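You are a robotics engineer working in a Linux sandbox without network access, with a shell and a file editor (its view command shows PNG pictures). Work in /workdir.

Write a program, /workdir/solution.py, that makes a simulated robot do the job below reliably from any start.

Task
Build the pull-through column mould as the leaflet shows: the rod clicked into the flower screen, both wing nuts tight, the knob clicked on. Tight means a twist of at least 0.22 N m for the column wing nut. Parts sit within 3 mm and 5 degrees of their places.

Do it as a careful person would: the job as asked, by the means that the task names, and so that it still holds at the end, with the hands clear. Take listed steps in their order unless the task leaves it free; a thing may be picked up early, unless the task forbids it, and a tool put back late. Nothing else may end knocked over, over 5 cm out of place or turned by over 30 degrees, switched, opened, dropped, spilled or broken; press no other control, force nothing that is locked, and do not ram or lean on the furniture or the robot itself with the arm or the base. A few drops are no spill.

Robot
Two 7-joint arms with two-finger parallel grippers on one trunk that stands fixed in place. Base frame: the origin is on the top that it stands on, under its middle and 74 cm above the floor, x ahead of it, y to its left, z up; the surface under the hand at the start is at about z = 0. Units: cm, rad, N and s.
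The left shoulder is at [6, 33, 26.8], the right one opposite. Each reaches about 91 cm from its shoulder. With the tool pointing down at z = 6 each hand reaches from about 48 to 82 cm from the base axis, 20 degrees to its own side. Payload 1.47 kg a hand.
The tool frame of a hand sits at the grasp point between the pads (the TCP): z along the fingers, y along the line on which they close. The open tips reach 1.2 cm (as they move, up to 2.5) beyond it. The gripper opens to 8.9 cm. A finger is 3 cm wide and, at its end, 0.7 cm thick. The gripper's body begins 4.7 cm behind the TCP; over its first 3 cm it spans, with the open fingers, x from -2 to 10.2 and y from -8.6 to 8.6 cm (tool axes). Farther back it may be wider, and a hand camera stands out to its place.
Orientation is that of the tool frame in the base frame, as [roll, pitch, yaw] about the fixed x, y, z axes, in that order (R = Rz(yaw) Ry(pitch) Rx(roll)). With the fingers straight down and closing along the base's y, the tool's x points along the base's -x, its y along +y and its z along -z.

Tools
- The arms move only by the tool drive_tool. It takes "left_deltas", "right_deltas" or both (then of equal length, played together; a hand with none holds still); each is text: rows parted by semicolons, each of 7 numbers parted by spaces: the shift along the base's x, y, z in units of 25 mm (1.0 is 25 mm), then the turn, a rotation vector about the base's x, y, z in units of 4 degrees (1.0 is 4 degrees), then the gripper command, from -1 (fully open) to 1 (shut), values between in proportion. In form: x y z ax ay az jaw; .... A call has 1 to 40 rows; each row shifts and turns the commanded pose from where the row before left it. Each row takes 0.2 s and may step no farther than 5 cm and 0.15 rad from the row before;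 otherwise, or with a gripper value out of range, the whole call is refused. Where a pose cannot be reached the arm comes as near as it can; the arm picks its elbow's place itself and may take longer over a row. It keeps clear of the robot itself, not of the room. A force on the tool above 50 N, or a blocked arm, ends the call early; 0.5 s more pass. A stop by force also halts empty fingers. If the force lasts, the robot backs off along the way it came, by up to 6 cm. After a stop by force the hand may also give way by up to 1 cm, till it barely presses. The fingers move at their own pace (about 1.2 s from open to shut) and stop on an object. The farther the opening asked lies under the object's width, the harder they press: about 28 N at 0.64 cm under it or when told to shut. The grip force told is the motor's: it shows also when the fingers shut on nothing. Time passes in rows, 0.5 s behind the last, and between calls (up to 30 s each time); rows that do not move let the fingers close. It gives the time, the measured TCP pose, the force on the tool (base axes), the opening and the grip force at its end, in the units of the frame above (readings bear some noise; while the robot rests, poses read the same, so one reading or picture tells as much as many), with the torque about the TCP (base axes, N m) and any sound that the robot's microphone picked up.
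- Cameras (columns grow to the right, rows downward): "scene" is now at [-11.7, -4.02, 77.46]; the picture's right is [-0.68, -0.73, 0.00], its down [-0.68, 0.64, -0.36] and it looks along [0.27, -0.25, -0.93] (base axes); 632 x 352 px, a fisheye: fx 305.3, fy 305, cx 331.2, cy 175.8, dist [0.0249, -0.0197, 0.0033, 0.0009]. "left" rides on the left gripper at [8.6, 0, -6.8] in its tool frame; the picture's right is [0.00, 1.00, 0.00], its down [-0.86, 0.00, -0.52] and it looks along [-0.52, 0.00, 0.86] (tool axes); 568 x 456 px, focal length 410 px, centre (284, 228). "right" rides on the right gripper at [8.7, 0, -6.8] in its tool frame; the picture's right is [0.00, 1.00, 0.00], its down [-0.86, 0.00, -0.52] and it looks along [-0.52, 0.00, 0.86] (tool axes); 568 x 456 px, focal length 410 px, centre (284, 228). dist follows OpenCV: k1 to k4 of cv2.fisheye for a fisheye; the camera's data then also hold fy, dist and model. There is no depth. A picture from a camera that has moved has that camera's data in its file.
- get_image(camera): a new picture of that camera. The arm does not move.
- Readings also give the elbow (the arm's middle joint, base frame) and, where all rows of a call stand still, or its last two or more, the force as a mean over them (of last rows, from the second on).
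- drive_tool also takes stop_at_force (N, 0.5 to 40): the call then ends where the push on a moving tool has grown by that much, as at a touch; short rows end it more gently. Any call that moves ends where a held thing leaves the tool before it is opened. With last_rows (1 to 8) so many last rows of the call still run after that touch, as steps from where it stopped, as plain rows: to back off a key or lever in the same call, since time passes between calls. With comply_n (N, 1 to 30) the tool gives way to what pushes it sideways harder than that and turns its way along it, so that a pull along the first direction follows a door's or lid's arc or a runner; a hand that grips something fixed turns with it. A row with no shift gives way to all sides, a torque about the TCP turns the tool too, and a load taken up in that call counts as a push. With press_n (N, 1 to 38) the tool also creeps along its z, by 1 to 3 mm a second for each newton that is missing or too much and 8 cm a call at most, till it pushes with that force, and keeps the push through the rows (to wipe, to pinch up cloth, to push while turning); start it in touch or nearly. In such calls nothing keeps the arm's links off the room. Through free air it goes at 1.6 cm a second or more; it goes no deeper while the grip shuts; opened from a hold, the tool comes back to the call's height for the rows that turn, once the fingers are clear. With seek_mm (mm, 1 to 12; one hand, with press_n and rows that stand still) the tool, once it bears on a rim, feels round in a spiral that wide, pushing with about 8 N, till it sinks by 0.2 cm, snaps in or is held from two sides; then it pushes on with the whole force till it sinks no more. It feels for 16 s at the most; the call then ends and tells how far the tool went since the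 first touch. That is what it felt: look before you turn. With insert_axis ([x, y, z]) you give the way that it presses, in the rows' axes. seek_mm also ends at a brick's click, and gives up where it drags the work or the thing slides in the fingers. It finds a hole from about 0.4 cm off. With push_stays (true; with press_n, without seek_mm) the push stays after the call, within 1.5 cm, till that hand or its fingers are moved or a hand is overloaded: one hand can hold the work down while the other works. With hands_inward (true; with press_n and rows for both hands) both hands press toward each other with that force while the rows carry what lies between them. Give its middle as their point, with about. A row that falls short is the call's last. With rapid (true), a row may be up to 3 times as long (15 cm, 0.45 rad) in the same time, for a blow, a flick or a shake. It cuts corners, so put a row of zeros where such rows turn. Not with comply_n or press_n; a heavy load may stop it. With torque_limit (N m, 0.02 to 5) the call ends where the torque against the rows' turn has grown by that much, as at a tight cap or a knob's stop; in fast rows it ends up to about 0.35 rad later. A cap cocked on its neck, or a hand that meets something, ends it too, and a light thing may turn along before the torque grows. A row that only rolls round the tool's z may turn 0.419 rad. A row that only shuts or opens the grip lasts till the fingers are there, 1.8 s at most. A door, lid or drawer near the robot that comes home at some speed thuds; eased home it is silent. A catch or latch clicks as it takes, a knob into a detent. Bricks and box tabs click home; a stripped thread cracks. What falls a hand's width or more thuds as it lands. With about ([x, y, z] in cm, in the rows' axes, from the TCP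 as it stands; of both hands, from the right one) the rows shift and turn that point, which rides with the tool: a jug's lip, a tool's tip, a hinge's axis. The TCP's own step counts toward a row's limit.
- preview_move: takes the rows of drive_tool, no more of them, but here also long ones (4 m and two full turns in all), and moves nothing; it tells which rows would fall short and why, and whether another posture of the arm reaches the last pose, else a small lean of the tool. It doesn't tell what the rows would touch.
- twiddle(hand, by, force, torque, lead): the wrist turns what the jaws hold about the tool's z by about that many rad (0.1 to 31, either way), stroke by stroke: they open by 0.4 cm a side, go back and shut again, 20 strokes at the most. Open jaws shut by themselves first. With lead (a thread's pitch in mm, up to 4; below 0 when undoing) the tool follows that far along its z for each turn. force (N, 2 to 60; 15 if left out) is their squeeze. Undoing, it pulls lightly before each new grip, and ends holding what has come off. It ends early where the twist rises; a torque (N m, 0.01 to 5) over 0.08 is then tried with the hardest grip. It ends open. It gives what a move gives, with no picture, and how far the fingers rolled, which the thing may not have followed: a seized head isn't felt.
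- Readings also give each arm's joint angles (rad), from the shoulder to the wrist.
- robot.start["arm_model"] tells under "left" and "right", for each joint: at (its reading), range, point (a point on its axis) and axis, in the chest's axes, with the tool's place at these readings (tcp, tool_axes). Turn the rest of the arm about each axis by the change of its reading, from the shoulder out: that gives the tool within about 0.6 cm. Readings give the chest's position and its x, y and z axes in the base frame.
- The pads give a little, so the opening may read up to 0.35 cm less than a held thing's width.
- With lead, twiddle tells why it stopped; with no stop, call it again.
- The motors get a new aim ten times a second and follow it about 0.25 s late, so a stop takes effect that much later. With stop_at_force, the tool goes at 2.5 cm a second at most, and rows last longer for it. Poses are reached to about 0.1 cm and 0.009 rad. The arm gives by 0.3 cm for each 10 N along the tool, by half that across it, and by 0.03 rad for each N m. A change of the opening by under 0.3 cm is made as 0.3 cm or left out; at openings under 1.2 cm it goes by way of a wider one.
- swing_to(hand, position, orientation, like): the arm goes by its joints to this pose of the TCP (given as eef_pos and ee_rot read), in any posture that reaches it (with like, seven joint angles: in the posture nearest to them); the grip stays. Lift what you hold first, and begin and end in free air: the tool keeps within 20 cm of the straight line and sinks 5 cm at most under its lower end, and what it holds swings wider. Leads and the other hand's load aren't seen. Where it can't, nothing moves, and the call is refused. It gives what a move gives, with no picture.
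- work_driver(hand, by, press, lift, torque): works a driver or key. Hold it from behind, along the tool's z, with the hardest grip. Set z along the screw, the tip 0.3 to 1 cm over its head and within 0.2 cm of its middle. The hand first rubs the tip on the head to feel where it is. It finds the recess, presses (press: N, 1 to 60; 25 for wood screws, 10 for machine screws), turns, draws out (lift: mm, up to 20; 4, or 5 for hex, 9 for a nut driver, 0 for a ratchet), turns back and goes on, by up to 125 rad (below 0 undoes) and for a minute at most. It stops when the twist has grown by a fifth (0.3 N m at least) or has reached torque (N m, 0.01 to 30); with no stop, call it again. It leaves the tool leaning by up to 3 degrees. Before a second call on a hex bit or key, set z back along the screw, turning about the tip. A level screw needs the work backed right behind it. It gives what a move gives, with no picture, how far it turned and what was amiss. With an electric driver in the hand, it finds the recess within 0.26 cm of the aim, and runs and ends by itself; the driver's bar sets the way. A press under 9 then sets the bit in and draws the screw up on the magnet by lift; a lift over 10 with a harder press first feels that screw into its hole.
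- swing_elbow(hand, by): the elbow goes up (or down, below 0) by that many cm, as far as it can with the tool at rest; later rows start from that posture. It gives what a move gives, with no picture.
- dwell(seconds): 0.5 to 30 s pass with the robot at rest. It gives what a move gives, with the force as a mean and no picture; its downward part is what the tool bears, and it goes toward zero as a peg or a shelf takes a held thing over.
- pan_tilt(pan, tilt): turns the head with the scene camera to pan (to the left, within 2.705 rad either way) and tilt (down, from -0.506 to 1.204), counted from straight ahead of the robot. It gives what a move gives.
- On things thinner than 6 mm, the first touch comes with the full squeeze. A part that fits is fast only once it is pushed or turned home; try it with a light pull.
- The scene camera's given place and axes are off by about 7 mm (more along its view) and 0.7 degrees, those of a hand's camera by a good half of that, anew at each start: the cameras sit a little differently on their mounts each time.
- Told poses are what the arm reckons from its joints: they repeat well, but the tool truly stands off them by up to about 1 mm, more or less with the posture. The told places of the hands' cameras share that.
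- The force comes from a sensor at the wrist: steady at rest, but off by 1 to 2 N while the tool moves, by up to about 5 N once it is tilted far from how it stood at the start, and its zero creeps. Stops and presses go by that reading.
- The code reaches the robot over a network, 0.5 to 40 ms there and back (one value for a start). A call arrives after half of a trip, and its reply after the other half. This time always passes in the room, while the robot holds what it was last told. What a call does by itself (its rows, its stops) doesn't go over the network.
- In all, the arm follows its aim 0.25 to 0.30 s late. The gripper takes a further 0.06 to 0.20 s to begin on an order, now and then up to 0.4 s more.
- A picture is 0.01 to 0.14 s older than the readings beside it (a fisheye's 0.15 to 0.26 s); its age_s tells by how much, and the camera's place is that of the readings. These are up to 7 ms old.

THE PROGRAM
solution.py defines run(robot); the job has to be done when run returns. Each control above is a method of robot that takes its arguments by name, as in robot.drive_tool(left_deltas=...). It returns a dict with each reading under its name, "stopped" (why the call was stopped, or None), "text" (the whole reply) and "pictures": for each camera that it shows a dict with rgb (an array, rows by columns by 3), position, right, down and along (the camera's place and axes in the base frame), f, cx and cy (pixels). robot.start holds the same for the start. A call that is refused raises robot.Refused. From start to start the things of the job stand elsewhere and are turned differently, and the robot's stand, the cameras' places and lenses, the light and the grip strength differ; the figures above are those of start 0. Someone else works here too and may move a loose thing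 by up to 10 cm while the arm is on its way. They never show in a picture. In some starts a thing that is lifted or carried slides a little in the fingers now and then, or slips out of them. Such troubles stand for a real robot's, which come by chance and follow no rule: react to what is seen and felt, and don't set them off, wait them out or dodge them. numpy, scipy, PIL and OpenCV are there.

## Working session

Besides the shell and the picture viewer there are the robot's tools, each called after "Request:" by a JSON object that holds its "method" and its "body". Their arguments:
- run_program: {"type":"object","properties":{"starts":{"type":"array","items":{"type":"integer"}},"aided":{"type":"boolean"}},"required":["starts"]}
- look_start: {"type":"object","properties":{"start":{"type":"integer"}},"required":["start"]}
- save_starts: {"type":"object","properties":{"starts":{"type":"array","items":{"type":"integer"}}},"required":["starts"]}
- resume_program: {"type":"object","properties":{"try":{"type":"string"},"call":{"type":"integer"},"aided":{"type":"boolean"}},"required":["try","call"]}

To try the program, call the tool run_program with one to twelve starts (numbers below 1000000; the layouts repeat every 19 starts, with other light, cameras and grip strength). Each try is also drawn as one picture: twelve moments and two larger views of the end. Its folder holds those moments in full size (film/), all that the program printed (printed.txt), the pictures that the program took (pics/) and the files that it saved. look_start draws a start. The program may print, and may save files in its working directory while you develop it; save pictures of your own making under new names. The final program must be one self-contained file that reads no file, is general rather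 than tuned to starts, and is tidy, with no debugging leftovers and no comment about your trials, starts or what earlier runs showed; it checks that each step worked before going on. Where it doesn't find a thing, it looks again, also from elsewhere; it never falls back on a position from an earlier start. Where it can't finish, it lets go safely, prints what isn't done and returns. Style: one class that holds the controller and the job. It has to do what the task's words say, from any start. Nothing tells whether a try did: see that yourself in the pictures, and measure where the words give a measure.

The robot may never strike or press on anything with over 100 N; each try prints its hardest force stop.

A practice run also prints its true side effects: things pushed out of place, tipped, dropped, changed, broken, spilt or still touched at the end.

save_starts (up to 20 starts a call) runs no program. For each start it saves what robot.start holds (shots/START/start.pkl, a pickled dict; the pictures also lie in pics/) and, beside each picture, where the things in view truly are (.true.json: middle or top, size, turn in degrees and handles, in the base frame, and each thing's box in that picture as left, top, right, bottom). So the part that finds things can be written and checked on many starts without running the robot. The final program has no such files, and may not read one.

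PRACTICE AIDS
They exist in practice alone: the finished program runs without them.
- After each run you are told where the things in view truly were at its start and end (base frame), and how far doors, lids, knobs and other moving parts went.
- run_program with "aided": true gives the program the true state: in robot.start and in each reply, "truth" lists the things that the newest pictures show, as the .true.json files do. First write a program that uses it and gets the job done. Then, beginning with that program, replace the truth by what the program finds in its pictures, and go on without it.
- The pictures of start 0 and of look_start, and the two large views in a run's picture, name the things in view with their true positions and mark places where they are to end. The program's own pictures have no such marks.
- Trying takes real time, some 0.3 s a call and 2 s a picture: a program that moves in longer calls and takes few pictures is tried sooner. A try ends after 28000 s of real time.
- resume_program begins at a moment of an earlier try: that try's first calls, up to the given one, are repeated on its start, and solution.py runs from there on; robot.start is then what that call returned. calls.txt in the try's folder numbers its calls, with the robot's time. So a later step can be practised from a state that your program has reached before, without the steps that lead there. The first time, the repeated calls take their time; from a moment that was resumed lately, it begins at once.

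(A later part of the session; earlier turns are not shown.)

```bash
cd /workdir && cat src/e_job.py src/z_run.py
```

```text
    # ------------------------------------------------------------------ choosing grips

    def standing_grips(self, name, rough):
        """Ways to take a standing part; a rough grip only serves to move it to a better place."""
        kind = kind_of(name)
        part = PARTS[kind]
        leans = {"tube": TUBE_LEANS, "plug": (0, 10, -10, 18, -18)}.get(kind, (0, 10, -10, 18, -18, 26, -26))
        headings = (0, 180) if kind == "bar" or (kind == "nut" and not rough) else range(0, 360, 15)
        offsets = (0.0, -3.0, 3.0) if kind == "bar" else (0.0,)
        opening = part.opening + 2.0 * (rough and kind == "nut")
        if rough:
            leans, offsets = (0, 15, 30, 45, -15, -30), (0.0, -3.0, 3.0, -6.5, 6.5) if kind == "bar" else (0.0, 0.8)
        for lean, offset, heading in product(leans, offsets, headings):
            axes = tool_axes(heading, lean)
            tips = about_z(heading) @ (-offset, 0, part.tip + 1.5 * abs(np.sin(np.radians(lean))))
            pose = frame(tips - axes[:, 2] * tip_reach(part.width), axes)
            if over_table(self.poses[name] @ pose, part.width) > 0.1:
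                yield SimpleNamespace(pose=pose, width=part.width, opening=opening, rough=rough, style=(lean, offset),
                                      cost=0.3 * (abs(lean) - abs(leans[0])) + (lean > 0) + 2 * abs(offset))

    def fallen_grips(self, name):
        """Rough grips across the widest place of a fallen part; the nearer to upright they can stand it, the better."""
        kind, lying = kind_of(name), self.poses[name]
        part, length = PARTS[kind], np.eye(3)[0 if kind == "bar" else 2]
        on_the_way = np.vstack([body_balls(kind) - (*height * lying[2, :3], 0) for height in range(4)])
        for side, heading, lean in product((0, 90) if kind == "bar" else (0,), range(0, 360, 15), range(-180, 180, 10)):
            axes = about_x(side) @ tool_axes(heading, lean)
            _, slant, rise = lying[2, :3] @ axes
            contacts, width = pinch_of(kind, axes[:, 1]) if abs(slant) < 0.52 and rise < -0.3 else (None, np.inf)
            for later, hold in enumerate(part.holds if width < 6.5 else ()):
                shift = hold * length - 0.8 * axes[:, 2] * bool(side)    # a bar on its side is taken by its upper edge
                for pose, margin in pinch_poses(lying, axes, contacts + shift, width):
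                    if clearance(pose, width + 2.4, on_the_way) > 0.3:
                        stood = stand_up(kind, pose, width + 1.2)
                        leans = 180 - np.array([tilt_of(lying @ pose), tilt_of(stood @ pose)])
                        tipping = max(0.0, tilt_of(stood) - bearing((part.height, part.width)) / 2)
                        cost = 0.1 * tilt_of(stood) + 0.2 * tipping * part.height + 3 * corners_of(kind, stood)[:, 2].min()
                        cost += np.sum((leans / 30) ** 2) + later + 4 / margin + 12 * abs(slant) + leans[0] * (kind == "rod")
                        yield SimpleNamespace(pose=pose, width=width, opening=width + 2.4, rough=True,
                                              style=(lean, hold, round(margin, 2)), cost=cost)

    def seat(self, name):
        """Where a part belongs in the mould."""
        x = {"first nut": POST_SPACING, "second nut": -POST_SPACING}.get(name, 0.0)
        return self.poses["base"] @ upright(x, 0, PARTS[kind_of(name)].seat)

    def seat_turns(self, hand, name, grip):
        """The turns of a part on its seat that a hand can make with this grip, as (cost, turn), best first."""
        part = PARTS[kind_of(name)]
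        balls = self.obstacles([name, *{"plug", "screen", "tube", "bar"} & set(self.fitted)])
        balls = balls[balls[:, 2] > 2.0]
        options = []
        for turn in (0, 180) if name == "bar" else range(0, 360, 15):
            pose = spun(self.seat(name), turn) @ grip
            over = shifted(pose, z=part.over - part.seat)
            if apart(self.within_span(hand, over), over) < 0.01:
                options.append((self.strain(hand, pose, part.width + 1.2, balls), turn))
        return sorted(option for option in options if np.isfinite(option[0]))

    def seat_turn(self, name, grip):
        """The best of these turns that the robot says the working hand can reach, or None."""
        load = SimpleNamespace(name=name, pose=inverse(grip))
        for _, turn in self.seat_turns(self.hand, name, grip)[:8]:
            goal = spun(self.seat(name), turn) @ grip
            if self.in_reach(self.route(self.hand, self.aim[self.hand], goal, PARTS[kind_of(name)].width, load)):
                return turn
        return None

    def choose_grip(self, name, failed):
        """Picks the hand and the grip for a part, unlike the failed tool poses, and brings that hand to work."""
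        pose, balls = self.poses[name], self.obstacles([name])
        standing = [self.standing_grips(name, rough) for rough in (False, True) if tilt_of(pose) < 25]
        for grips in standing + [self.fallen_grips(name)]:
            options, placing = [], {}
            for grip, hand in product(grips, HANDS):
                cost = grip.cost + self.strain(hand, pose @ grip.pose, grip.opening, balls) + 5.0 * (hand != self.hand)
                if np.isfinite(cost) and not grip.rough:
                    if (hand, grip.style) not in placing:
                        placing[hand, grip.style] = min(self.seat_turns(hand, name, grip.pose), default=(np.inf,))[0]
                    cost += placing[hand, grip.style]
                if np.isfinite(cost):
                    cost += sum(15.0 for old in failed if np.linalg.norm(turn_between(old, pose @ grip.pose)) < 0.6)
                    options.append((cost, hand, grip))
            options.sort(key=lambda option: option[0])
            for hand in dict.fromkeys(option[1] for option in options):
                self.use(hand)
                useless = []
                for grip in [option[2] for option in options if option[1] == hand][:60]:
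                    if grip.style in useless:
                        continue
                    way = self.route(hand, self.aim[hand], pose @ grip.pose, grip.opening)
                    descent = [shifted(pose @ grip.pose, z=height) for height in range(2, 24, 2)]
                    if min(clearance(corner, grip.opening, balls) for corner in way[-5:] + descent) > 0.2 and self.in_reach(way):
                        if grip.rough or self.seat_turn(name, grip.pose) is not None:
                            self.trace("grip", name, grip.style, grip.rough)
                            return grip
                        useless.append(grip.style)
        raise RuntimeError(f"no hand can take the {name} where it is")

    # ------------------------------------------------------------------ handling

    def still_there(self, name, slack):
        """Looks at a part again; False where it has been moved."""
        expected = self.poses[name]
        return (self.locate(name) and apart(self.poses[name], expected) < slack
                and np.linalg.norm(turn_between(self.poses[name], expected)) < 0.4 * slack)

    def take(self, name):
        """Picks a part up, looking at it again on the way in case it has been moved."""
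        failed = []
        for _ in range(10):
            if name == "rod" and tilt_of(self.poses[name]) > 25:
                self.search("rest")    # it is to be stood up there
            grip = self.choose_grip(name, failed)
            goal = self.poses[name] @ grip.pose
            hover = corners_of(kind_of(name), self.poses[name])[:, 2].max() + 2.0 - over_table(goal, grip.width)
            self.grip(grip.opening)
            self.travel(shifted(goal, z=hover), slack=1.5)
            if not self.still_there(name, 1.0):
                continue
            goal = self.poses[name] @ grip.pose
            self.move(shifted(goal, z=hover - 1.0))
            if not self.move(shifted(goal, z=0.3), 0.5, stop_at_force=6) or self.miss(shifted(goal, z=0.3)) > 0.5:
                failed.append(goal)
            else:
                self.settle(goal)
                if not self.still_there(name, 0.6 if grip.rough else 0.3):
                    continue
                if self.close_on(name, grip):
                    self.rise(4.5, 1.0)
                    if not grip.rough:
                        return
                    self.set_aside()
                    continue
            self.move(shifted(goal, z=hover))
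            self.search(name)
        raise RuntimeError(f"could not get hold of the {name}")

    def close_on(self, name, grip):
        """Shuts the fingers on a part; False, with the fingers open again, where they do not find its width."""
        self.grip(grip.width - 1.0 if grip.width > 3.0 else 0.0)
        if not grip.width - 0.45 < self.sense("width") < max(grip.width + 0.45, grip.opening - 1.7):
            self.grip(grip.opening)
            return False
        pose = inverse(grip.pose) if grip.rough else inverse(self.tool()) @ self.poses[name]
        self.load = SimpleNamespace(name=name, width=grip.width, pose=shifted(pose, y=-middle_of(kind_of(name), pose)[1]))
        return True

    def holding_at(self, place, height=0.0):
        """The tool's pose that holds the load at a height over a place."""
        return shifted(place, z=height) @ inverse(self.load.pose)

    def feel_down(self, place, probe, near, slack):
        """Lowers the load from near over a place, shifted by a probe; False, and up again, where it stops short."""
        aim = shifted(place, *about_z(heading_of(self.tool()))[:, :2] @ probe)
        self.settle(self.holding_at(aim, near), self.load.pose[:3, 3])
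        for force in (5, 9):
            self.move(self.holding_at(aim, -0.6), 0.2, stop_at_force=force)
            gap = (self.tool() @ self.load.pose)[2, 3] - place[2, 3]
            self.trace("gap", self.load.name, gap)
            if gap < slack:
                return True
        self.move(self.holding_at(aim, max(near, gap) + 0.7), 0.5)
        return False

    def free_places(self):
        """Places where the load can be stood down and both hands can get at it, best first."""
        free = self.bare & ~self.off_table & ~footprint(self.obstacles())
        room = np.minimum(ndimage.distance_transform_edt(free) * CELL, 10.0)[::12, ::12].ravel()
        places = TABLE[::12, ::12].reshape(-1, 3)
        cost = 0.05 * np.linalg.norm(places - self.tool()[:3, 3], axis=1) - room
        cost += 0.1 * np.linalg.norm(places - COMMON_GROUND, axis=1)
        rest = [carry(self.poses["rest"], (0, 0, ROD_IN_REST))] * (self.load.name == "rod")
        return rest + list(places[cost.argsort()[:40]])

    def set_aside(self):
        """Puts the load down on a free place, as upright as the grip allows, and sees how it has come to stand."""
        name, hand = self.load.name, self.hand
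        balls, opening = self.obstacles(), min(FULL_OPENING, self.sense("width") + 1.2)
        stood = stand_up(kind_of(name), inverse(self.load.pose), opening)
        for free in self.free_places():
            cost, turn = min((self.strain(hand, self.holding_at(upright(*free, turn) @ stood), opening, balls), turn)
                             for turn in range(0, 360, 15))
            place = upright(*free, turn) @ stood
            if np.isfinite(cost) and self.in_reach(self.route(hand, self.aim[hand], self.holding_at(place), opening, self.load)):
                self.travel(self.holding_at(place, 5.0), slack=1.5)
                if any(self.feel_down(place, probe, 3.8, 1.5) for probe in PROBES[:None if free[2] else 1]):
                    break
        else:
            raise RuntimeError(f"there is no room to put the {name} down")
        self.load, self.poses[name] = None, place
        self.grip(opening)
        self.move(self.aim[hand] @ frame((0, 0, -2.0)), 1.0)
        self.rise(corners_of(kind_of(name), place)[:, 2].max() + 4.5 - self.tool()[2, 3])
        if tilt_of(self.tool()) < 145:
            self.search(name)
        else:
            self.locate(name)

    def bring_over(self):
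        """Carries the load to just over its seat; gives the turn with which it is to go on."""
        name = self.load.name
        part = PARTS[kind_of(name)]
        for _ in range(3):
            self.locate_load()
            turn = self.seat_turn(name, inverse(self.load.pose))
            if turn is None:
                break
            above = self.holding_at(spun(self.seat(name), turn), part.over - part.seat + 2.5)
            self.travel(self.within_span(self.hand, above), slack=1.5)
            if self.check("base", self.locate_load()):
                self.move(self.holding_at(spun(self.seat(name), turn), part.over - part.seat))
                return turn
            self.search("base")
        raise RuntimeError(f"the {self.hand} hand cannot bring the {name} to the mould")

    def insert(self):
        """Lowers the load into the mould till it is felt to stand on its seat."""
        name = self.load.name
        part = PARTS[kind_of(name)]
        turn, near = self.bring_over(), part.entry - part.seat + 0.5
        self.move(self.holding_at(spun(self.seat(name), turn), near + 0.7), 0.5, stop_at_force=6)
        for probe in PROBES:
            self.check("base", self.locate_load())
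            self.poses[name] = spun(self.seat(name), turn)
            if self.feel_down(self.poses[name], probe, near, 0.25):
                return
        raise RuntimeError(f"the {name} does not go down onto its seat")

    def push(self, force, depth=0.6):
        """Pushes straight down till a click is heard, the force is reached or the hand has sunk by depth."""
        floor = self.tool()[2, 3] - depth
        for _ in range(40):
            felt = self.sense("force")
            if self.clicked() or felt[2] > force or self.tool()[2, 3] < floor:
                break
            self.drive([shifted(self.aim[self.hand], *np.clip(0.015 * felt[:2], -0.05, 0.05), -0.25)] * 3)
        self.trace("push")
        aim = self.aim[self.hand]
        self.move(shifted(aim, z=self.tool()[2, 3] - aim[2, 3]))

    def place(self, name):
        """Takes a part from the table to its seat, and sees that it stays there."""
        part = PARTS[kind_of(name)]
        self.take(name)
        self.sounds = ""
        self.insert()
        clear = shifted(self.aim[self.hand], z=part.height - part.tip + 2.0)
        if name == "plug":
            self.push(10.0)
        if name in CLICKING:
            self.push(26.0, 4.0 if name == "rod" else 0.6)    # a rod that slides in the fingers comes up against the palm
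        self.load = None
        self.grip(part.width + 1.2)
        self.move(clear, 2.0)
        if not self.on_seat(name, [self.look()]):
            raise RuntimeError(f"the {name} is not seen on its seat")

    def press_home(self, name):
        """Pushes a part that has not clicked in the grip with the fingertips on its top."""
        self.grip(0.0)
        top = carry(self.poses[name], (0, 0, PARTS[name].height)) + (0, 0, tip_reach(0.0))
        pose = frame(top, tool_axes(bearing(top - self.shoulder[self.hand]) + 180))
        self.travel(shifted(pose, z=2.0))
        self.settle(shifted(pose, z=1.0))
        self.move(shifted(pose, z=-0.5), 0.2, stop_at_force=4)
        self.push(30.0)
        self.rise(2.0)
        if not self.clicked():
            raise RuntimeError(f"the {name} does not click")

    # ------------------------------------------------------------------ wing nuts

    def nut_station(self, name):
        """Brings a hand to work that can turn over a nut; gives its pose with the last joint in the middle."""
        position = (*self.seat(name)[:2, 3], NUT_HOME + 0.8 + tip_reach(2.2))
        balls = self.obstacles(self.fitted + [name, "base"])
        options = []
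        for hand, bias in product(HANDS, (0, -40, 40)):
            pose = frame(position, tool_axes(bearing(position - self.shoulder[hand]) + 180 + bias))
            cost = max(self.strain(hand, spun(pose, turn), 4.8, balls) for turn in range(-90, 91, 30))
            options.append((cost + 5.0 * (hand != self.hand), hand, pose))
        for _, hand, pose in sorted(options, key=lambda option: option[0]):
            self.use(hand)
            sweep = [spun(pose, turn) for turn in (45, 90, 0, -45, -90)]
            if self.in_reach(self.route(hand, self.aim[hand], pose, 4.8) + sweep):
                return pose
        raise RuntimeError(f"no hand can turn the {name}")

    def run_down(self, name):
        """Spins a nut down its post between loosely shut fingers, which push the wings but cannot drag the post."""
        self.grip(4.8)
        middle = self.nut_station(name)
        wings = wrap(bearing(self.poses[name][:3, 0]) - bearing(middle[:3, 0]), 180)

        def sweep(a, b, step):
            return [spun(middle, turn) for turn in np.linspace(a, b, int(abs(b - a) / step) + 2)[1:]]

        self.travel(shifted(spun(middle, wings), z=3.0))
        if not self.on_seat(name, [self.look()]):
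            raise RuntimeError(f"the {name} is not on its post")
        middle[:2, 3] = self.poses[name][:2, 3]
        self.move(spun(middle, wings), 0.5, stop_at_force=6)
        self.settle(spun(middle, wings))
        self.grip(2.2)
        for stroke in range(20):
            free = self.drive(sweep(wings, -90, 15), torque_limit=0.11)
            if not free:
                self.trace("strokes", stroke)
                return middle
            self.drive([4.8] + sweep(-90, 90, 22) + [2.2])
            wings = 90
        raise RuntimeError(f"the {name} does not take its thread")

    def twist(self, samples=3):
        """The torque against a clockwise turn, as a mean of several readings."""
        torques = []
        for _ in range(samples):
            self.rest(2)
            torques.append(self.sense("ft_torque")[2])
        return np.mean(torques)

    def tighten(self, name, middle):
        """Turns a snug nut on in small steps, bearing down on it so that the base cannot turn along."""
        self.grip(4.8)
        at = wrap(bearing(self.tool()[:3, 0]) - bearing(middle[:3, 0]))
        wings = wrap(at + WING_PLAY - 30, 180) + 30
        self.drive([spun(middle, turn) for turn in np.linspace(at, wings, 12)])
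        self.poses[name] = upright(*middle[:2, 3], NUT_HOME, bearing(middle[:3, 0]) + wings)
        self.check(name, self.look())
        self.settle(shifted(spun(middle, wings), z=-0.4))
        zero = self.twist(6)
        bias = self.sense("force")
        self.grip(0.0)
        floor = self.aim[self.hand][2, 3] - 0.3
        torque, turned = 0.0, 0.0
        while torque < NUT_TORQUE and turned < 100:
            felt, aim = self.sense("force") - bias, self.aim[self.hand]
            sink = np.clip(0.02 * (felt[2] - 8.0), max(-0.15, floor - aim[2, 3]), 0.1) if torque > 0.12 else 0.0
            step = np.clip((NUT_TORQUE - torque) / 0.02, 2.0, 6.0)
            self.move(shifted(spun(aim, -step), *np.clip(0.01 * felt[:2], -0.06, 0.06), sink))
            turned += step
            torque = self.twist(2 if torque < 0.2 else 4) - zero
        self.trace('tight', turned, torque)
        self.move(shifted(spun(self.aim[self.hand], 4.0), z=0.2))
        self.grip(4.8)
        self.rise(3.0)
        self.poses[name] = spun(self.poses[name], WING_PLAY - turned)
        if torque < NUT_TORQUE or not self.check(name, self.look()):
            raise RuntimeError(f"the {name} does not come tight on the bar")

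    # ------------------------------------------------------------------ the job

    def fit(self, name):
        """Brings one part to its seat, unless it is there already, and fastens it."""
        if name not in self.fitted:
            self.place(name)
        if name in CLICKING and not self.clicked():
            self.press_home(name)
        if kind_of(name) == "nut":
            self.tighten(name, self.run_down(name))

    def let_go(self):
        """Lifts the hand clear, and puts down what it still holds."""
        if self.load:
            self.climb(self.tool()[2, 3] + 3.0)
            self.set_aside()
        elif self.sense("gripper_force") > 3.0:
            self.grip(min(FULL_OPENING, self.sense("width") + 2.0))
        self.climb()

    def persist(self, step, name=None):
        """Does a step, starting it afresh where it goes wrong."""
        for tries_left in (3, 2, 1, 0):
            try:
                if tries_left < 3:
                    self.let_go()
                    if name:
                        self.search(name)
                return step(name) if name else step()
            except (RuntimeError, self.robot.Refused) as trouble:
                if not tries_left:
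                    raise
                print(f"Trying again: {trouble}.")

    def build(self):
        try:
            self.hand = "left"
            self.use("right")
            self.persist(self.survey)
            for name in STEPS:
                self.persist(self.fit, name)
        except (RuntimeError, self.robot.Refused) as trouble:
            print(f"Stopped: {trouble}. Not done: {', '.join(name for name in STEPS if name not in self.fitted)}.")
        try:
            self.let_go()
        except (RuntimeError, self.robot.Refused) as trouble:
            print(f"The hand is not clear: {trouble}.")


def run(robot):
    MouldBuilder(robot).build()
```

```bash
cd /workdir && cat src/c_motion.py src/d_vision.py
```

```text
class MouldBuilder:
    """Finds the parts with the hand cameras and puts them together, checking every step."""

    def __init__(self, robot):
        self.robot = robot
        self.reading = robot.start
        chest = np.array(robot.start["chest position"])
        self.shoulder = {h: chest + robot.start["arm_model"][h]["point"][0] for h in HANDS}
        self.aim = {h: self.tool(h) for h in HANDS}
        self.opening = {h: FULL_OPENING for h in HANDS}
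        self.hand = HANDS[0]      # the one at work; the other is parked
        self.columns = np.array([(x, y, z, 6.3) for x, y, _ in (chest, *self.shoulder.values()) for z in range(0, 30, 4)])
        self.mount = {h: np.eye(4) for h in HANDS}    # where a camera truly sits, seen from its told pose
        self.calibrated = []
        self.wood = {}            # per hand: the tone of the table in its camera
        self.bare = np.zeros(TABLE.shape[:2], bool)
        self.off_table = ~self.bare
        self.poses = {}           # of the things on the table and in the mould
        self.fitted = []          # names of the parts in the mould
        self.leaflets = self.clutter = np.zeros((0, 4))
        self.load = None          # what the hand holds: name, width, and pose in the tool frame
        self.sounds = ""

    # ------------------------------------------------------------------ readings

    def tool(self, hand=None):
        hand = hand or self.hand
        axes = Rotation.from_euler("xyz", self.reading[hand + "_ee_rot"]).as_matrix()
        return frame(self.reading[hand + "_eef_pos"], axes)

    def sense(self, what):
        return np.array(self.reading[f"{self.hand}_{what}"], float)

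    def note(self, reading):
        self.reading = reading
        self.sounds += str(reading.get("heard", ""))

    def clicked(self):
        return "snap" in self.sounds or "click" in self.sounds

    # ------------------------------------------------------------------ moving

    def rows(self, hand, steps):
        """Rows for steps, which are poses or openings, with the aim and opening that they end on."""
        aim, opening, rows = self.aim[hand], self.opening[hand], []
        for step in steps:
            shift = turn = np.zeros(3)
            if np.ndim(step):
                shift, turn = np.round(step[:3, 3] - aim[:3, 3], 2), np.round(turn_between(aim, step), 3)
                aim = frame(aim[:3, 3] + shift, rotation(turn) @ aim[:3, :3])
            else:
                opening = step
            numbers = [*shift / 2.5, *np.degrees(turn) / 4, 1 - 2 * opening / FULL_OPENING]
            rows.append(" ".join(f"{number:.5f}" for number in numbers))
        return {hand + "_deltas": "; ".join(rows)}, aim, opening

    def drive(self, steps, **options):
        """Takes the working hand through the steps; False where it was stopped on the way."""
        hand = self.hand
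        for first in range(0, len(steps), 40):
            rows, self.aim[hand], self.opening[hand] = self.rows(hand, steps[first:first + 40])
            self.note(self.robot.drive_tool(**rows, **options))
            if self.reading["stopped"]:
                self.aim[hand] = self.tool()
            self.check_load()
            if self.reading["stopped"]:
                return False
        return True

    def check_load(self):
        if self.load and self.sense("width") < self.load.width - 0.55:
            lost, self.load = self.load, None
            self.poses[lost.name] = upright(*self.tool()[:2, 3])
            raise RuntimeError(f"the {lost.name} slipped out of the fingers")

    def move(self, goal, step=3.0, **options):
        return self.drive(ramp(self.aim[self.hand], goal, step), **options)

    def rise(self, height, step=2.0):
        return self.move(shifted(self.aim[self.hand], z=height), step)

    def grip(self, opening):
        self.drive([opening])

    def rest(self, rows=3):
        """Stands still, which gives a steady force reading."""
        self.drive([self.aim[self.hand]] * rows)

    def miss(self, goal):
        """How far the tool, in free air, is from goal. An aim that it has not reached is given up."""
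        tool = self.tool()
        miss = max(np.linalg.norm(tool[:3, 3] - goal[:3, 3]), 12 * np.linalg.norm(turn_between(tool, goal)))
        if miss > 0.5:
            self.aim[self.hand] = tool
        return miss

    def settle(self, goal, point=(0.0, 0.0, 2.0), slack=0.04):
        """Moves to goal and takes up the joints' play, till point (tool frame) is where it should be."""
        self.move(goal, 1.0)
        for _ in range(4):
            miss = carry(goal, point) - carry(self.tool(), point)
            turn = turn_between(self.tool(), goal)
            if np.linalg.norm(miss[:2]) < slack and abs(miss[2]) < 0.1 and np.linalg.norm(turn) < 0.012:
                break
            if np.linalg.norm(turn) < 0.012:
                self.move(shifted(goal, *0.7 * miss))
            else:
                self.move(goal @ inverse(self.tool()) @ goal)
            self.aim[self.hand] = goal

    def wrist(self, hand, pose):
        """Where the wrist is with the tool at pose, and the roll that this asks of the last joint."""
        along = pose[:3, 2]
        flange = pose[:3, 3] - 24.7 * along
        forearm = unit((flange - self.shoulder[hand]) * (1, 1, 0)) - (0, 0, 1.1 * (1 + along[2]))
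        outward = unit(forearm - along * (forearm @ along))
        return flange - 7.6 * outward, -bearing(outward @ pose[:3, :2])

    def within_span(self, hand, pose):
        """The pose, drawn towards the shoulder where the arm is too short for it."""
        arm = self.wrist(hand, pose)[0] - self.shoulder[hand]
        longest = np.sqrt(max(WRIST_SPAN[1] ** 2 - arm[2] ** 2, 1.0))
        return shifted(pose, *unit(arm[:2]) * min(0.0, longest - np.linalg.norm(arm[:2])))

    def bodies(self, without=()):
        """Balls for the things of the job, apart from the load."""
        balls = [np.zeros((0, 4))]
        for name, pose in self.poses.items():
            if name not in without and not (self.load and self.load.name == name):
                body = body_balls(kind_of(name))
                balls.append(np.c_[carry(pose, body[:, :3]), body[:, 3]])
        return np.vstack(balls)

    def obstacles(self, without=()):
        """Balls for everything that the hand has to keep off."""
        return np.vstack([self.leaflets, self.clutter, self.bodies(without)])

    def strain(self, hand, pose, opening, balls):
        """How awkward a pose is for a hand; infinite where it is out of reach or in collision."""
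        wrist, roll = self.wrist(hand, pose)
        span = np.linalg.norm(wrist - self.shoulder[hand])
        stretched = pose[:2, 2] @ unit(pose[:2, 3] - self.shoulder[hand][:2]) > 0.15 - 0.8 * pose[2, 2]
        if not WRIST_SPAN[0] < span < WRIST_SPAN[1] or abs(roll) > MAX_ROLL or stretched:
            return np.inf
        gap = min(clearance(pose, opening, balls), clearance(pose, opening, self.columns),
                  np.min(np.linalg.norm(balls[:, :3] - wrist, axis=1) - balls[:, 3], initial=20.0) - 6.5)
        if gap < 0.25:
            return np.inf
        return 4.0 * max(0.0, 2.0 - gap) ** 2 + (roll / 120) ** 4 + 0.5 * max(0.0, span - 58, 16 - span)

    def arc(self, hand, start, goal, height):
        """Poses at one height from over start to over goal, round the shoulder, with the wrist in range."""
        def polar(pose):
            arm = pose[:2, 3] - self.shoulder[hand][:2]
            tilt = np.cross((0, 0, -1), pose[:3, 2])
            tilt = unit(tilt) * np.arctan2(np.linalg.norm(tilt), -pose[2, 2])
            heading = bearing(-rotation(-tilt) @ pose[:3, 0])
            roll = self.wrist(hand, pose)[1]
            heading = bearing(arm) + 180 - roll + wrap(heading - bearing(arm) - 180 + roll)
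            return np.r_[np.linalg.norm(arm), bearing(arm), heading, about_z(-heading) @ tilt]

        a, b = polar(start), polar(goal)
        change = np.abs(b - a)
        count = int(max(change[0] / 3, np.radians(change[1]) * max(a[0], b[0]) / 3, change[2] / 15, *change[3:] * 6)) + 2
        poses = []
        for radius, angle, heading, *tilt in np.linspace(a, b, count):
            position = (*self.shoulder[hand][:2] + radius * about_z(angle)[:2, 0], height)
            poses.append(self.within_span(hand, frame(position, about_z(heading) @ rotation(tilt) @ TOOL_DOWN)))
        return poses

    def safe_height(self, hand, pose, points, balls):
        """How high the tool has to be at a pose for the wrist and points (tool frame) to pass over the balls."""
        wrist = self.wrist(hand, pose)[0]
        points = np.vstack([carry(pose, points), wrist + list(product((-4, 4), (-4, 4), [-6]))])
        balls = balls[distance.cdist([pose[:2, 3]], balls[:, :2])[0] < 8 + np.linalg.norm(points[:, :2] - pose[:2, 3], axis=1).max()]
        below = distance.cdist(points[:, :2], balls[:, :2]) < balls[:, 3] + 2.5
        tops = np.where(below, balls[:, 2] + balls[:, 3], 2.0).max(1, initial=2.0)
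        arm = wrist - self.shoulder[hand]
        cramped = 17.0 ** 2 - arm[:2] @ arm[:2]
        return pose[2, 3] + max(np.max(tops + 2.5 - points[:, 2]), np.sqrt(cramped) - arm[2] if cramped > 0 else -np.inf)

    def route(self, hand, start, goal, opening, load=None):
        """Corners of a way from start up, across and down to goal. A load goes no higher than it has to."""
        balls = self.obstacles([load.name] if load else [])
        level = max(start[2, 3], goal[2, 3], 23.0)
        across = self.arc(hand, start, goal, level)
        heights = np.array([self.safe_height(hand, pose, hand_points(opening), balls) for pose in across])
        if load:
            body = body_balls(kind_of(load.name))
            points = np.vstack([corners_of(kind_of(load.name), load.pose), carry(load.pose, body[:, :3])])
            balls = np.vstack([balls, (*self.poses["base"][:2, 3], POST_TOP - 5.0, 5.0)])
            level = [self.safe_height(hand, pose, points, balls) for pose in across]
        heights = ndimage.maximum_filter1d(np.maximum(heights, level).clip(max=45.0), 3)
        heights[[0, -1]] = np.maximum(heights[[0, -1]], (start[2, 3], goal[2, 3]))
        heights = np.minimum(np.maximum.accumulate(heights), np.maximum.accumulate(heights[::-1])[::-1])
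        corners = [shifted(pose, z=height - pose[2, 3]) for pose, height in zip([start, *across[1:-1], goal], heights)]
        return [self.within_span(hand, pose) for a, b in zip([start] + corners, corners + [goal])
                for pose in ramp(a, b, 6.0, 0.3)] + [goal]

    def lift_elbow(self):
        """Swings the elbow back up where it has drifted to one side."""
        shoulder = self.shoulder[self.hand]
        sideways = about_z(bearing(self.wrist(self.hand, self.tool())[0] - shoulder))[:, 1]
        if abs((self.sense("elbow") - shoulder) @ sideways) > 12.0:
            self.note(self.robot.swing_elbow(hand=self.hand, by=30.0))
            self.check_load()

    def travel(self, goal, slack=0.5):
        """Takes the working hand to goal over everything that stands on the table, with the elbow kept up."""
        corners = self.route(self.hand, self.aim[self.hand], goal, float(self.sense("width")), self.load)
        while corners:
            leg, corners = [self.aim[self.hand]] + corners[:10], corners[10:]
            steps = [pose for a, b in zip(leg, leg[1:]) if not np.allclose(a, b)
                     for pose in ramp(a, b, 3.0 if self.load else 4.0, 0.14)]
            free = self.drive(steps)
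            miss, sag = self.miss(leg[-1]), leg[-1][2, 3] - self.tool()[2, 3]
            if not free or sag > 3.0 or miss > slack + 3.0 * bool(corners):
                raise RuntimeError(f"the {self.hand} hand did not get to {np.round(goal[:3, 3], 1)}")
            self.lift_elbow()

    def in_reach(self, corners):
        """Asks the robot whether the working hand can follow these poses."""
        stride = -(-len(corners) // 39)
        rows = self.rows(self.hand, corners[:-1:stride] + corners[-1:])[0]
        return "fall short" not in self.robot.preview_move(**rows)["text"]

    def climb(self, height=HIGH_UP):
        """Lifts the hand straight up; False where it does not get there."""
        start = self.aim[self.hand]
        if start[2, 3] < height:
            steps = [self.within_span(self.hand, pose) for pose in ramp(start, shifted(start, z=height - start[2, 3]))]
            self.drive(steps)
            self.miss(steps[-1])
            self.lift_elbow()
        return self.tool()[2, 3] > height - 4.0

    def swing(self, goal, radius):
        """Swings the working arm, high up and in short arcs, to a bearing from its shoulder."""
        hand = self.hand
        if not (self.climb() or self.climb()):
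            raise RuntimeError(f"the {hand} hand cannot be lifted clear")
        start = bearing(self.tool()[:3, 3] - self.shoulder[hand])
        for angle in np.linspace(start, goal, int(abs(goal - start) / 70) + 2)[1:]:
            position = (*self.shoulder[hand][:2] + radius * about_z(angle)[:2, 0], HIGH_UP)
            orientation = Rotation.from_matrix(tool_axes(angle + 180)).as_euler("xyz")
            first_joint = np.radians(angle) * self.robot.start["arm_model"][hand]["axis"][0][2]
            self.note(self.robot.swing_to(hand=hand, position=list(map(float, position)), orientation=orientation.tolist(),
                                          like=[float(first_joint), 0.0, 0.0, 1.7, 0.0, 1.5, 0.0]))
            self.aim[hand] = self.tool()

    def nearest_hand(self, place):
        return min(HANDS, key=lambda hand: np.linalg.norm(place[:2] - self.shoulder[hand][:2]) + 15.0 * (hand != self.hand))

    def use(self, hand):
        """Makes hand the working one, with its upper arm untwisted, and parks the other."""
        if hand != self.hand:
            self.swing(PARK_BEARING[self.hand], 52.0)
            self.hand = hand
            self.swing(READY_BEARING[hand], 38.0)
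        elif abs(self.sense("joint angles")[2]) > 1.0:
            self.swing(READY_BEARING[hand], 38.0)
        if "base" in self.poses and hand not in self.calibrated:
            self.calibrate()

    # ------------------------------------------------------------------ seeing

    def look(self):
        """A view from the working hand's camera, taken at rest."""
        self.rest(1)
        picture = self.robot.get_image(camera=self.hand)["pictures"][self.hand]
        view = make_view(picture, self.mount[self.hand], self.tool(), float(self.sense("width")))
        if self.hand in self.wood:
            balance(view, self.wood[self.hand])
        return view

    def look_down(self, place):
        """A view of the table from high above a place, or from as near to there as the arm gets."""
        shoulder = self.shoulder[self.hand][:2]
        arm = place - shoulder
        position = (*shoulder + unit(arm) * max(np.linalg.norm(arm), 24.0), 42.5)
        self.travel(self.within_span(self.hand, frame(position, tool_axes(bearing(arm) + 180, -22))), slack=np.inf)
        if not self.load and self.opening[self.hand] < FULL_OPENING:
            self.grip(FULL_OPENING)
        return self.look()

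    def circle(self, place):
        """Close views of a place from four sides."""
        hand, views = self.hand, []
        self.grip(FULL_OPENING)
        arm = place - self.shoulder[hand][:2]
        place = self.shoulder[hand][:2] + unit(arm) * max(np.linalg.norm(arm), 20.0)
        for roll, height in ((-135, 24), (-45, 31), (45, 24), (135, 31)):
            pose = frame((*place, height), tool_axes(bearing(arm) + 180 + roll))
            while clearance(self.within_span(hand, pose), FULL_OPENING, self.obstacles()) < 2.5:
                pose = shifted(pose, z=1.0)
            self.travel(self.within_span(hand, pose), slack=np.inf)
            views.append(self.look())
        return views

    def fit_mount(self, views, base):
        """Fits the camera's true place on the hand, and the base, to views of the base from all sides."""
        mount, covers, marks = self.mount[self.hand], self.others("base"), []
        for view in views:
            seen = best_fit([view], "base", base, [(2, 2, 0, 0, 0, 5)], (0.5, 0.5, 0.5, 1, 1, 1), covers)[0]
            points, across, offsets, clarity = edge_offsets(view, "base", seen, view.covers + covers)
            marks.append((view, carry(inverse(seen), points), project(view, points) + offsets * across, across,
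                          clarity * (np.abs(offsets) < 1.5)))
        total, spread = np.zeros(12), np.array([0.4] * 6 + [2, 2, 0, 0, 0, 5])
        for scale in (32, 16, 8, 4, 3, 3, 3, 3):
            rows = []
            for view, local, pixels, across, clarity in marks:
                points = carry(base, local)
                moves = np.c_[-pixel_rates(view, points, view.told @ mount), pixel_rates(view, points, base),
                              pixels - project(view, points)]
                rows.append(np.c_[(moves / across[:, None]).real / scale, clarity * scale ** 2])
            rows = np.vstack(rows)
            change = solve(rows[:, :12], rows[:, 12], rows[:, 13], spread, total)
            mount[:], base, total = mount @ nudge(change[:6]), base @ nudge(change[6:]), total + change
        return base

    def calibrate(self):
        """Circles over the base to learn how the working hand's camera sits on its mount."""
        hand, views = self.hand, self.circle(self.poses["base"][:2, 3])
        self.wood.setdefault(hand, wood_tone(views))
        for done in range(6):
            self.put("base", self.fit_mount(views, self.poses["base"]))
            share = refine(views, "base", self.poses["base"], np.zeros(6), self.others("base"))[1]
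            self.trace("calibrate", "base", share, self.poses["base"])
            if done and share > 0.5:
                self.calibrated.append(hand)
                return
        self.mount[hand][:] = np.eye(4)
        raise RuntimeError(f"the {hand} camera does not make out the base")

    def chart(self, views):
        """Maps the bare table, and gives the wide areas where there is none: the floor and the standing leaflets."""
        self.bare |= table_map(views, [view.bare for view in views], 0.0) > 0
        wide = wide_areas(~self.bare, 57)
        self.off_table = wide | (np.abs(TABLE[..., 0] - 27.5) > 30) | footprint(np.vstack([self.columns, self.leaflets]))
        return wide

    def find(self, name, views, tilts=(0,)):
        """Looks for a thing all over the table that the views show; False where it is not there."""
        kind = kind_of(name)
        bodies = self.bodies([name, "rod"] + ["base"] * any(tilts))
        taken = self.off_table | footprint(bodies[bodies[:, 2] < 4.0])
        play = np.array((1, 1, 0, 0, 0, 0)) * (0.5 if self.hand in self.calibrated else 1.5)
        found = []
        for tilt in tilts:
            reach = np.array((3.0 if kind == "bar" else 1.5, 1.5, 0, 0, 0, 10 if tilt else LOOKS[kind].turn))
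            reach[:2] *= 0.5 if kind == "nut" else 1.0
            for guess in candidates(views, kind, tilt, taken, 8):
                showing = [view for view in views if shows(view, project(view, middle_of(kind, guess)))]
                if showing:
                    pivot = level_pivot(kind, guess)
                    pose = best_fit(showing, kind, guess, [reach], np.minimum(reach, 5) / 3, pivot=pivot)[0]
                    fits = [(view, *best_fit([view], kind, pose, [play], play, pivot=pivot)) for view in showing]
                    found.append((np.mean([share * colour_contrast(view, kind, fit) for view, fit, share in fits]), pose))
        score, pose = max(found, key=lambda option: option[0], default=(0.0, None))
        self.trace("find", name, score, pose)
        if score > LOOKS[kind].afar:
            self.put(name, pose)
        return score > LOOKS[kind].afar

    def discount(self, views, name):
        """Counts as bare what the views show of the known things, so that only the one that is sought stands out."""
        for view in views:
            for thing in self.others(name):
                view.bare |= morph(silhouette(view, [thing]), cv2.MORPH_DILATE, 3) & coloured(view, thing[0])
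            view.bare = morph(view.bare, cv2.MORPH_CLOSE, 1)
            view.bare |= wide_areas(~view.bare, 71) & coloured(view, "paper")
        return views

    def examine(self, name, views):
        """Circles over a part to see how it lies, for it may have tipped over; False where it is something else."""
        kind = kind_of(name)
        place = middle_of(kind, self.poses[name])
        self.use(self.nearest_hand(place))
        views = views + self.discount(self.circle(place[:2]), name)
        pose, share = free_fit(views, kind, self.poses[name], self.others(name))
        if kind == "rod" and warmth(views, carry(pose, (0, 0, 1))) < warmth(views, carry(pose, (0, 0, 16))):
            pose = turned_over(kind, pose)    # its foot is of brass
        if kind in ("tube", "bar") and pose[2, 2] + 0.2 * pose[:3, 2] @ unit(COMMON_GROUND - place) < 0:
            pose = turned_over(kind, pose)    # either way up will do
        self.poses[name] = settled(kind, pose)
        self.trace("examine", name, share, self.poses[name])
        return share > LOOKS[kind].close

    def seen_at(self, name, pose, views):
        """Whether a part stands in a pose, give or take the play that it has there; where it does, that is noted."""
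        kind = kind_of(name)
        play = np.array({"rod": (0.1, 0.1, 0, 4, 4, 0), "nut": (0.3, 0.3, 0.6, 0, 0, 90)}.get(kind, (0.3, 0.3, 0, 0, 0, 0)))
        fit, share = best_fit(views, kind, pose, [0.3 * play, play], np.minimum(play, 9) / 3, self.others(name))
        self.trace("check", name, share, fit)
        there = share > 0.33 and apart(fit, pose) < 0.4
        if kind in ("plug", "screen"):    # their seats have much the same outlines as they have
            there &= max(colour_contrast(view, kind, fit) for view in views) > 0.2
        if there:
            self.poses[name] = fit if kind == "nut" or tilt_of(fit) > 1.2 else pose
        return there

    def rod_in_rest(self, views):
        return self.seen_at("rod", shifted(self.poses["rest"], z=ROD_IN_REST), views)

    def on_seat(self, name, views):
        """Whether a part is seen on its seat in the mould."""
        like = self.poses.get("base" if name == "bar" else name, np.eye(4))
        there = self.seen_at(name, upright(*self.seat(name)[:3, 3], bearing(like[:3, 0])), views)
        self.fitted = [other for other in self.fitted if other != name] + [name] * int(there)
        return there

    def search(self, name):
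        """Finds a thing from above: round where it was last, then all over the table from new places."""
        fallen = PARTS[kind_of(name)].fallen if name in STEPS else ()
        last = self.poses.get(name, upright(*COMMON_GROUND))
        for place in [last[:2, 3], *np.add(SURVEY, (3, -4))]:
            if self.calibrated and not self.load:
                self.use(self.nearest_hand(place))
            across = about_z(bearing(place - self.shoulder[self.hand][:2]))[:2, 1]
            views = [self.look_down(place + 7.0 * side * across) for side in (-1, 1)]
            self.chart(views)
            if fallen and apart(last, self.seat(name)) < 5.0 and self.on_seat(name, views):
                return
            if name == "rod" and any(self.check("rest", view) for view in views) and self.rod_in_rest(views):
                return
            if self.find(name, self.discount(views, name), (0, *fallen)):
                if not fallen or self.examine(name, views):
                    return
                self.poses[name] = last
        raise RuntimeError(f"the {name} is nowhere to be seen")

    def survey(self):
        """Looks the table over for the parts, and for whatever else the hands have to keep off."""
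        views = [self.look_down(np.array(place)) for place in SURVEY]
        self.wood[self.hand] = wood_tone(views)
        for view in views:
            balance(view, self.wood[self.hand])
        self.leaflets = leaflet_balls(self.chart(views))
        if not self.find("base", views):
            self.search("base")
        self.calibrate()
        self.bare[:] = False
        self.leaflets = leaflet_balls(self.chart(views))
        for name in ("plug", "screen", "knob", "bar", "rest", "tube", "first nut", "second nut"):
            if not self.find(name, views):
                self.search(name)
        self.poses["rod"] = shifted(self.poses["rest"], z=ROD_IN_REST)
        strange = [~view.bare & ~morph(silhouette(view, self.others()), cv2.MORPH_DILATE, 6) for view in views]
        cells = (table_map(views, strange, 1.5) > 0.6) & ~morph(self.off_table, cv2.MORPH_DILATE, 2.0 / CELL)
        cells = morph(morph(cells, cv2.MORPH_OPEN, 1), cv2.MORPH_DILATE, 2)
        self.clutter = np.reshape([(x, y, 1.5, 0.9) for x, y, _ in TABLE[::4, ::4][cells[::4, ::4]]], (-1, 4))

    def others(self, name=None):
        """Kind and pose of every known thing but one."""
        poses = {**self.poses, **({self.load.name: self.tool() @ self.load.pose} if self.load else {})}
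        return [(kind_of(other), pose) for other, pose in poses.items() if other != name]

    def put(self, name, pose):
        """Notes where a thing is; what stands on it goes along."""
        if name in self.poses:
            if pose[:2, 0] @ self.poses[name][:2, 0] < 0 and pose[2, 2] > 0.999:
                pose = spun(pose, 180)
            in_rest = name == "rest" and "rod" in self.poses and apart(self.poses["rod"], self.poses["rest"]) < 0.5
            for rider in self.fitted if name == "base" else ["rod"] * int(in_rest):
                self.poses[rider] = pose @ inverse(self.poses[name]) @ self.poses[rider]
        self.poses[name] = pose

    def check(self, name, view):
        """Measures a thing afresh close to its known pose; False where it is not there."""
        kind, askew = kind_of(name), tilt_of(self.poses[name]) > 0.1
        wide = np.array((1.0, 1.0, 0, 0, 0, 5 if askew else LOOKS[kind].turn / 2))
        pose, share = best_fit([view], kind, self.poses[name], [0.35 * wide, wide], np.minimum(wide, 9) / 3,
                               self.others(name), level_pivot(kind, self.poses[name]))
        self.trace("check", name, share, pose)
        there = share > LOOKS[kind].close * (0.6 if askew else 1.0)
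        if there:
            self.put(name, pose)
        return there

    def locate(self, name):
        """Measures a thing where it stood, else searches for it; False where the hand had to leave for that."""
        view = self.look()
        if name != "rod" or apart(self.poses["rod"], self.poses["rest"]) > 0.5:
            missing = None if self.check(name, view) else name
        elif self.check("rest", view):
            missing = None if self.rod_in_rest([view]) else "rod"
        else:
            missing = "rest"
        if missing:
            self.search(missing)
        return not missing

    def locate_load(self):
        """Measures how the load sits in the fingers, where it may have slid or turned; gives the view."""
        view = self.look()
        kind, pose = kind_of(self.load.name), self.tool() @ self.load.pose
        turn = 20.0 * (kind == "nut")
        reaches = [(0, 0, 0.4, 0, 3, turn), (0, 0, 1.2, 0, 8, turn), (0, 0, 3.0, 0, 3, 0)]
        if kind == "rod":
            pose, reaches = slid_rod(view, pose), [(0, 0, 0.4, 0, 1, 0), (0, 0, 1.2, 0, 2.5, 0)]
        pinch = frame(carry(self.tool(), (0, 0, tip_reach(self.load.width) - 0.8)), about_z(heading_of(self.tool())))
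        spread = (0.08 * (kind != "rod"), 0.05, 0.3, 0.5, 1.5, LOOKS[kind].turn / 20)
        pose, share = best_fit([view], kind, pose, reaches, spread, pivot=inverse(pose) @ pinch)
        self.trace("held", self.load.name, share, pose)
        if share > 0.7 * LOOKS[kind].close:
            self.load.pose = inverse(self.tool()) @ pose
        return view
```

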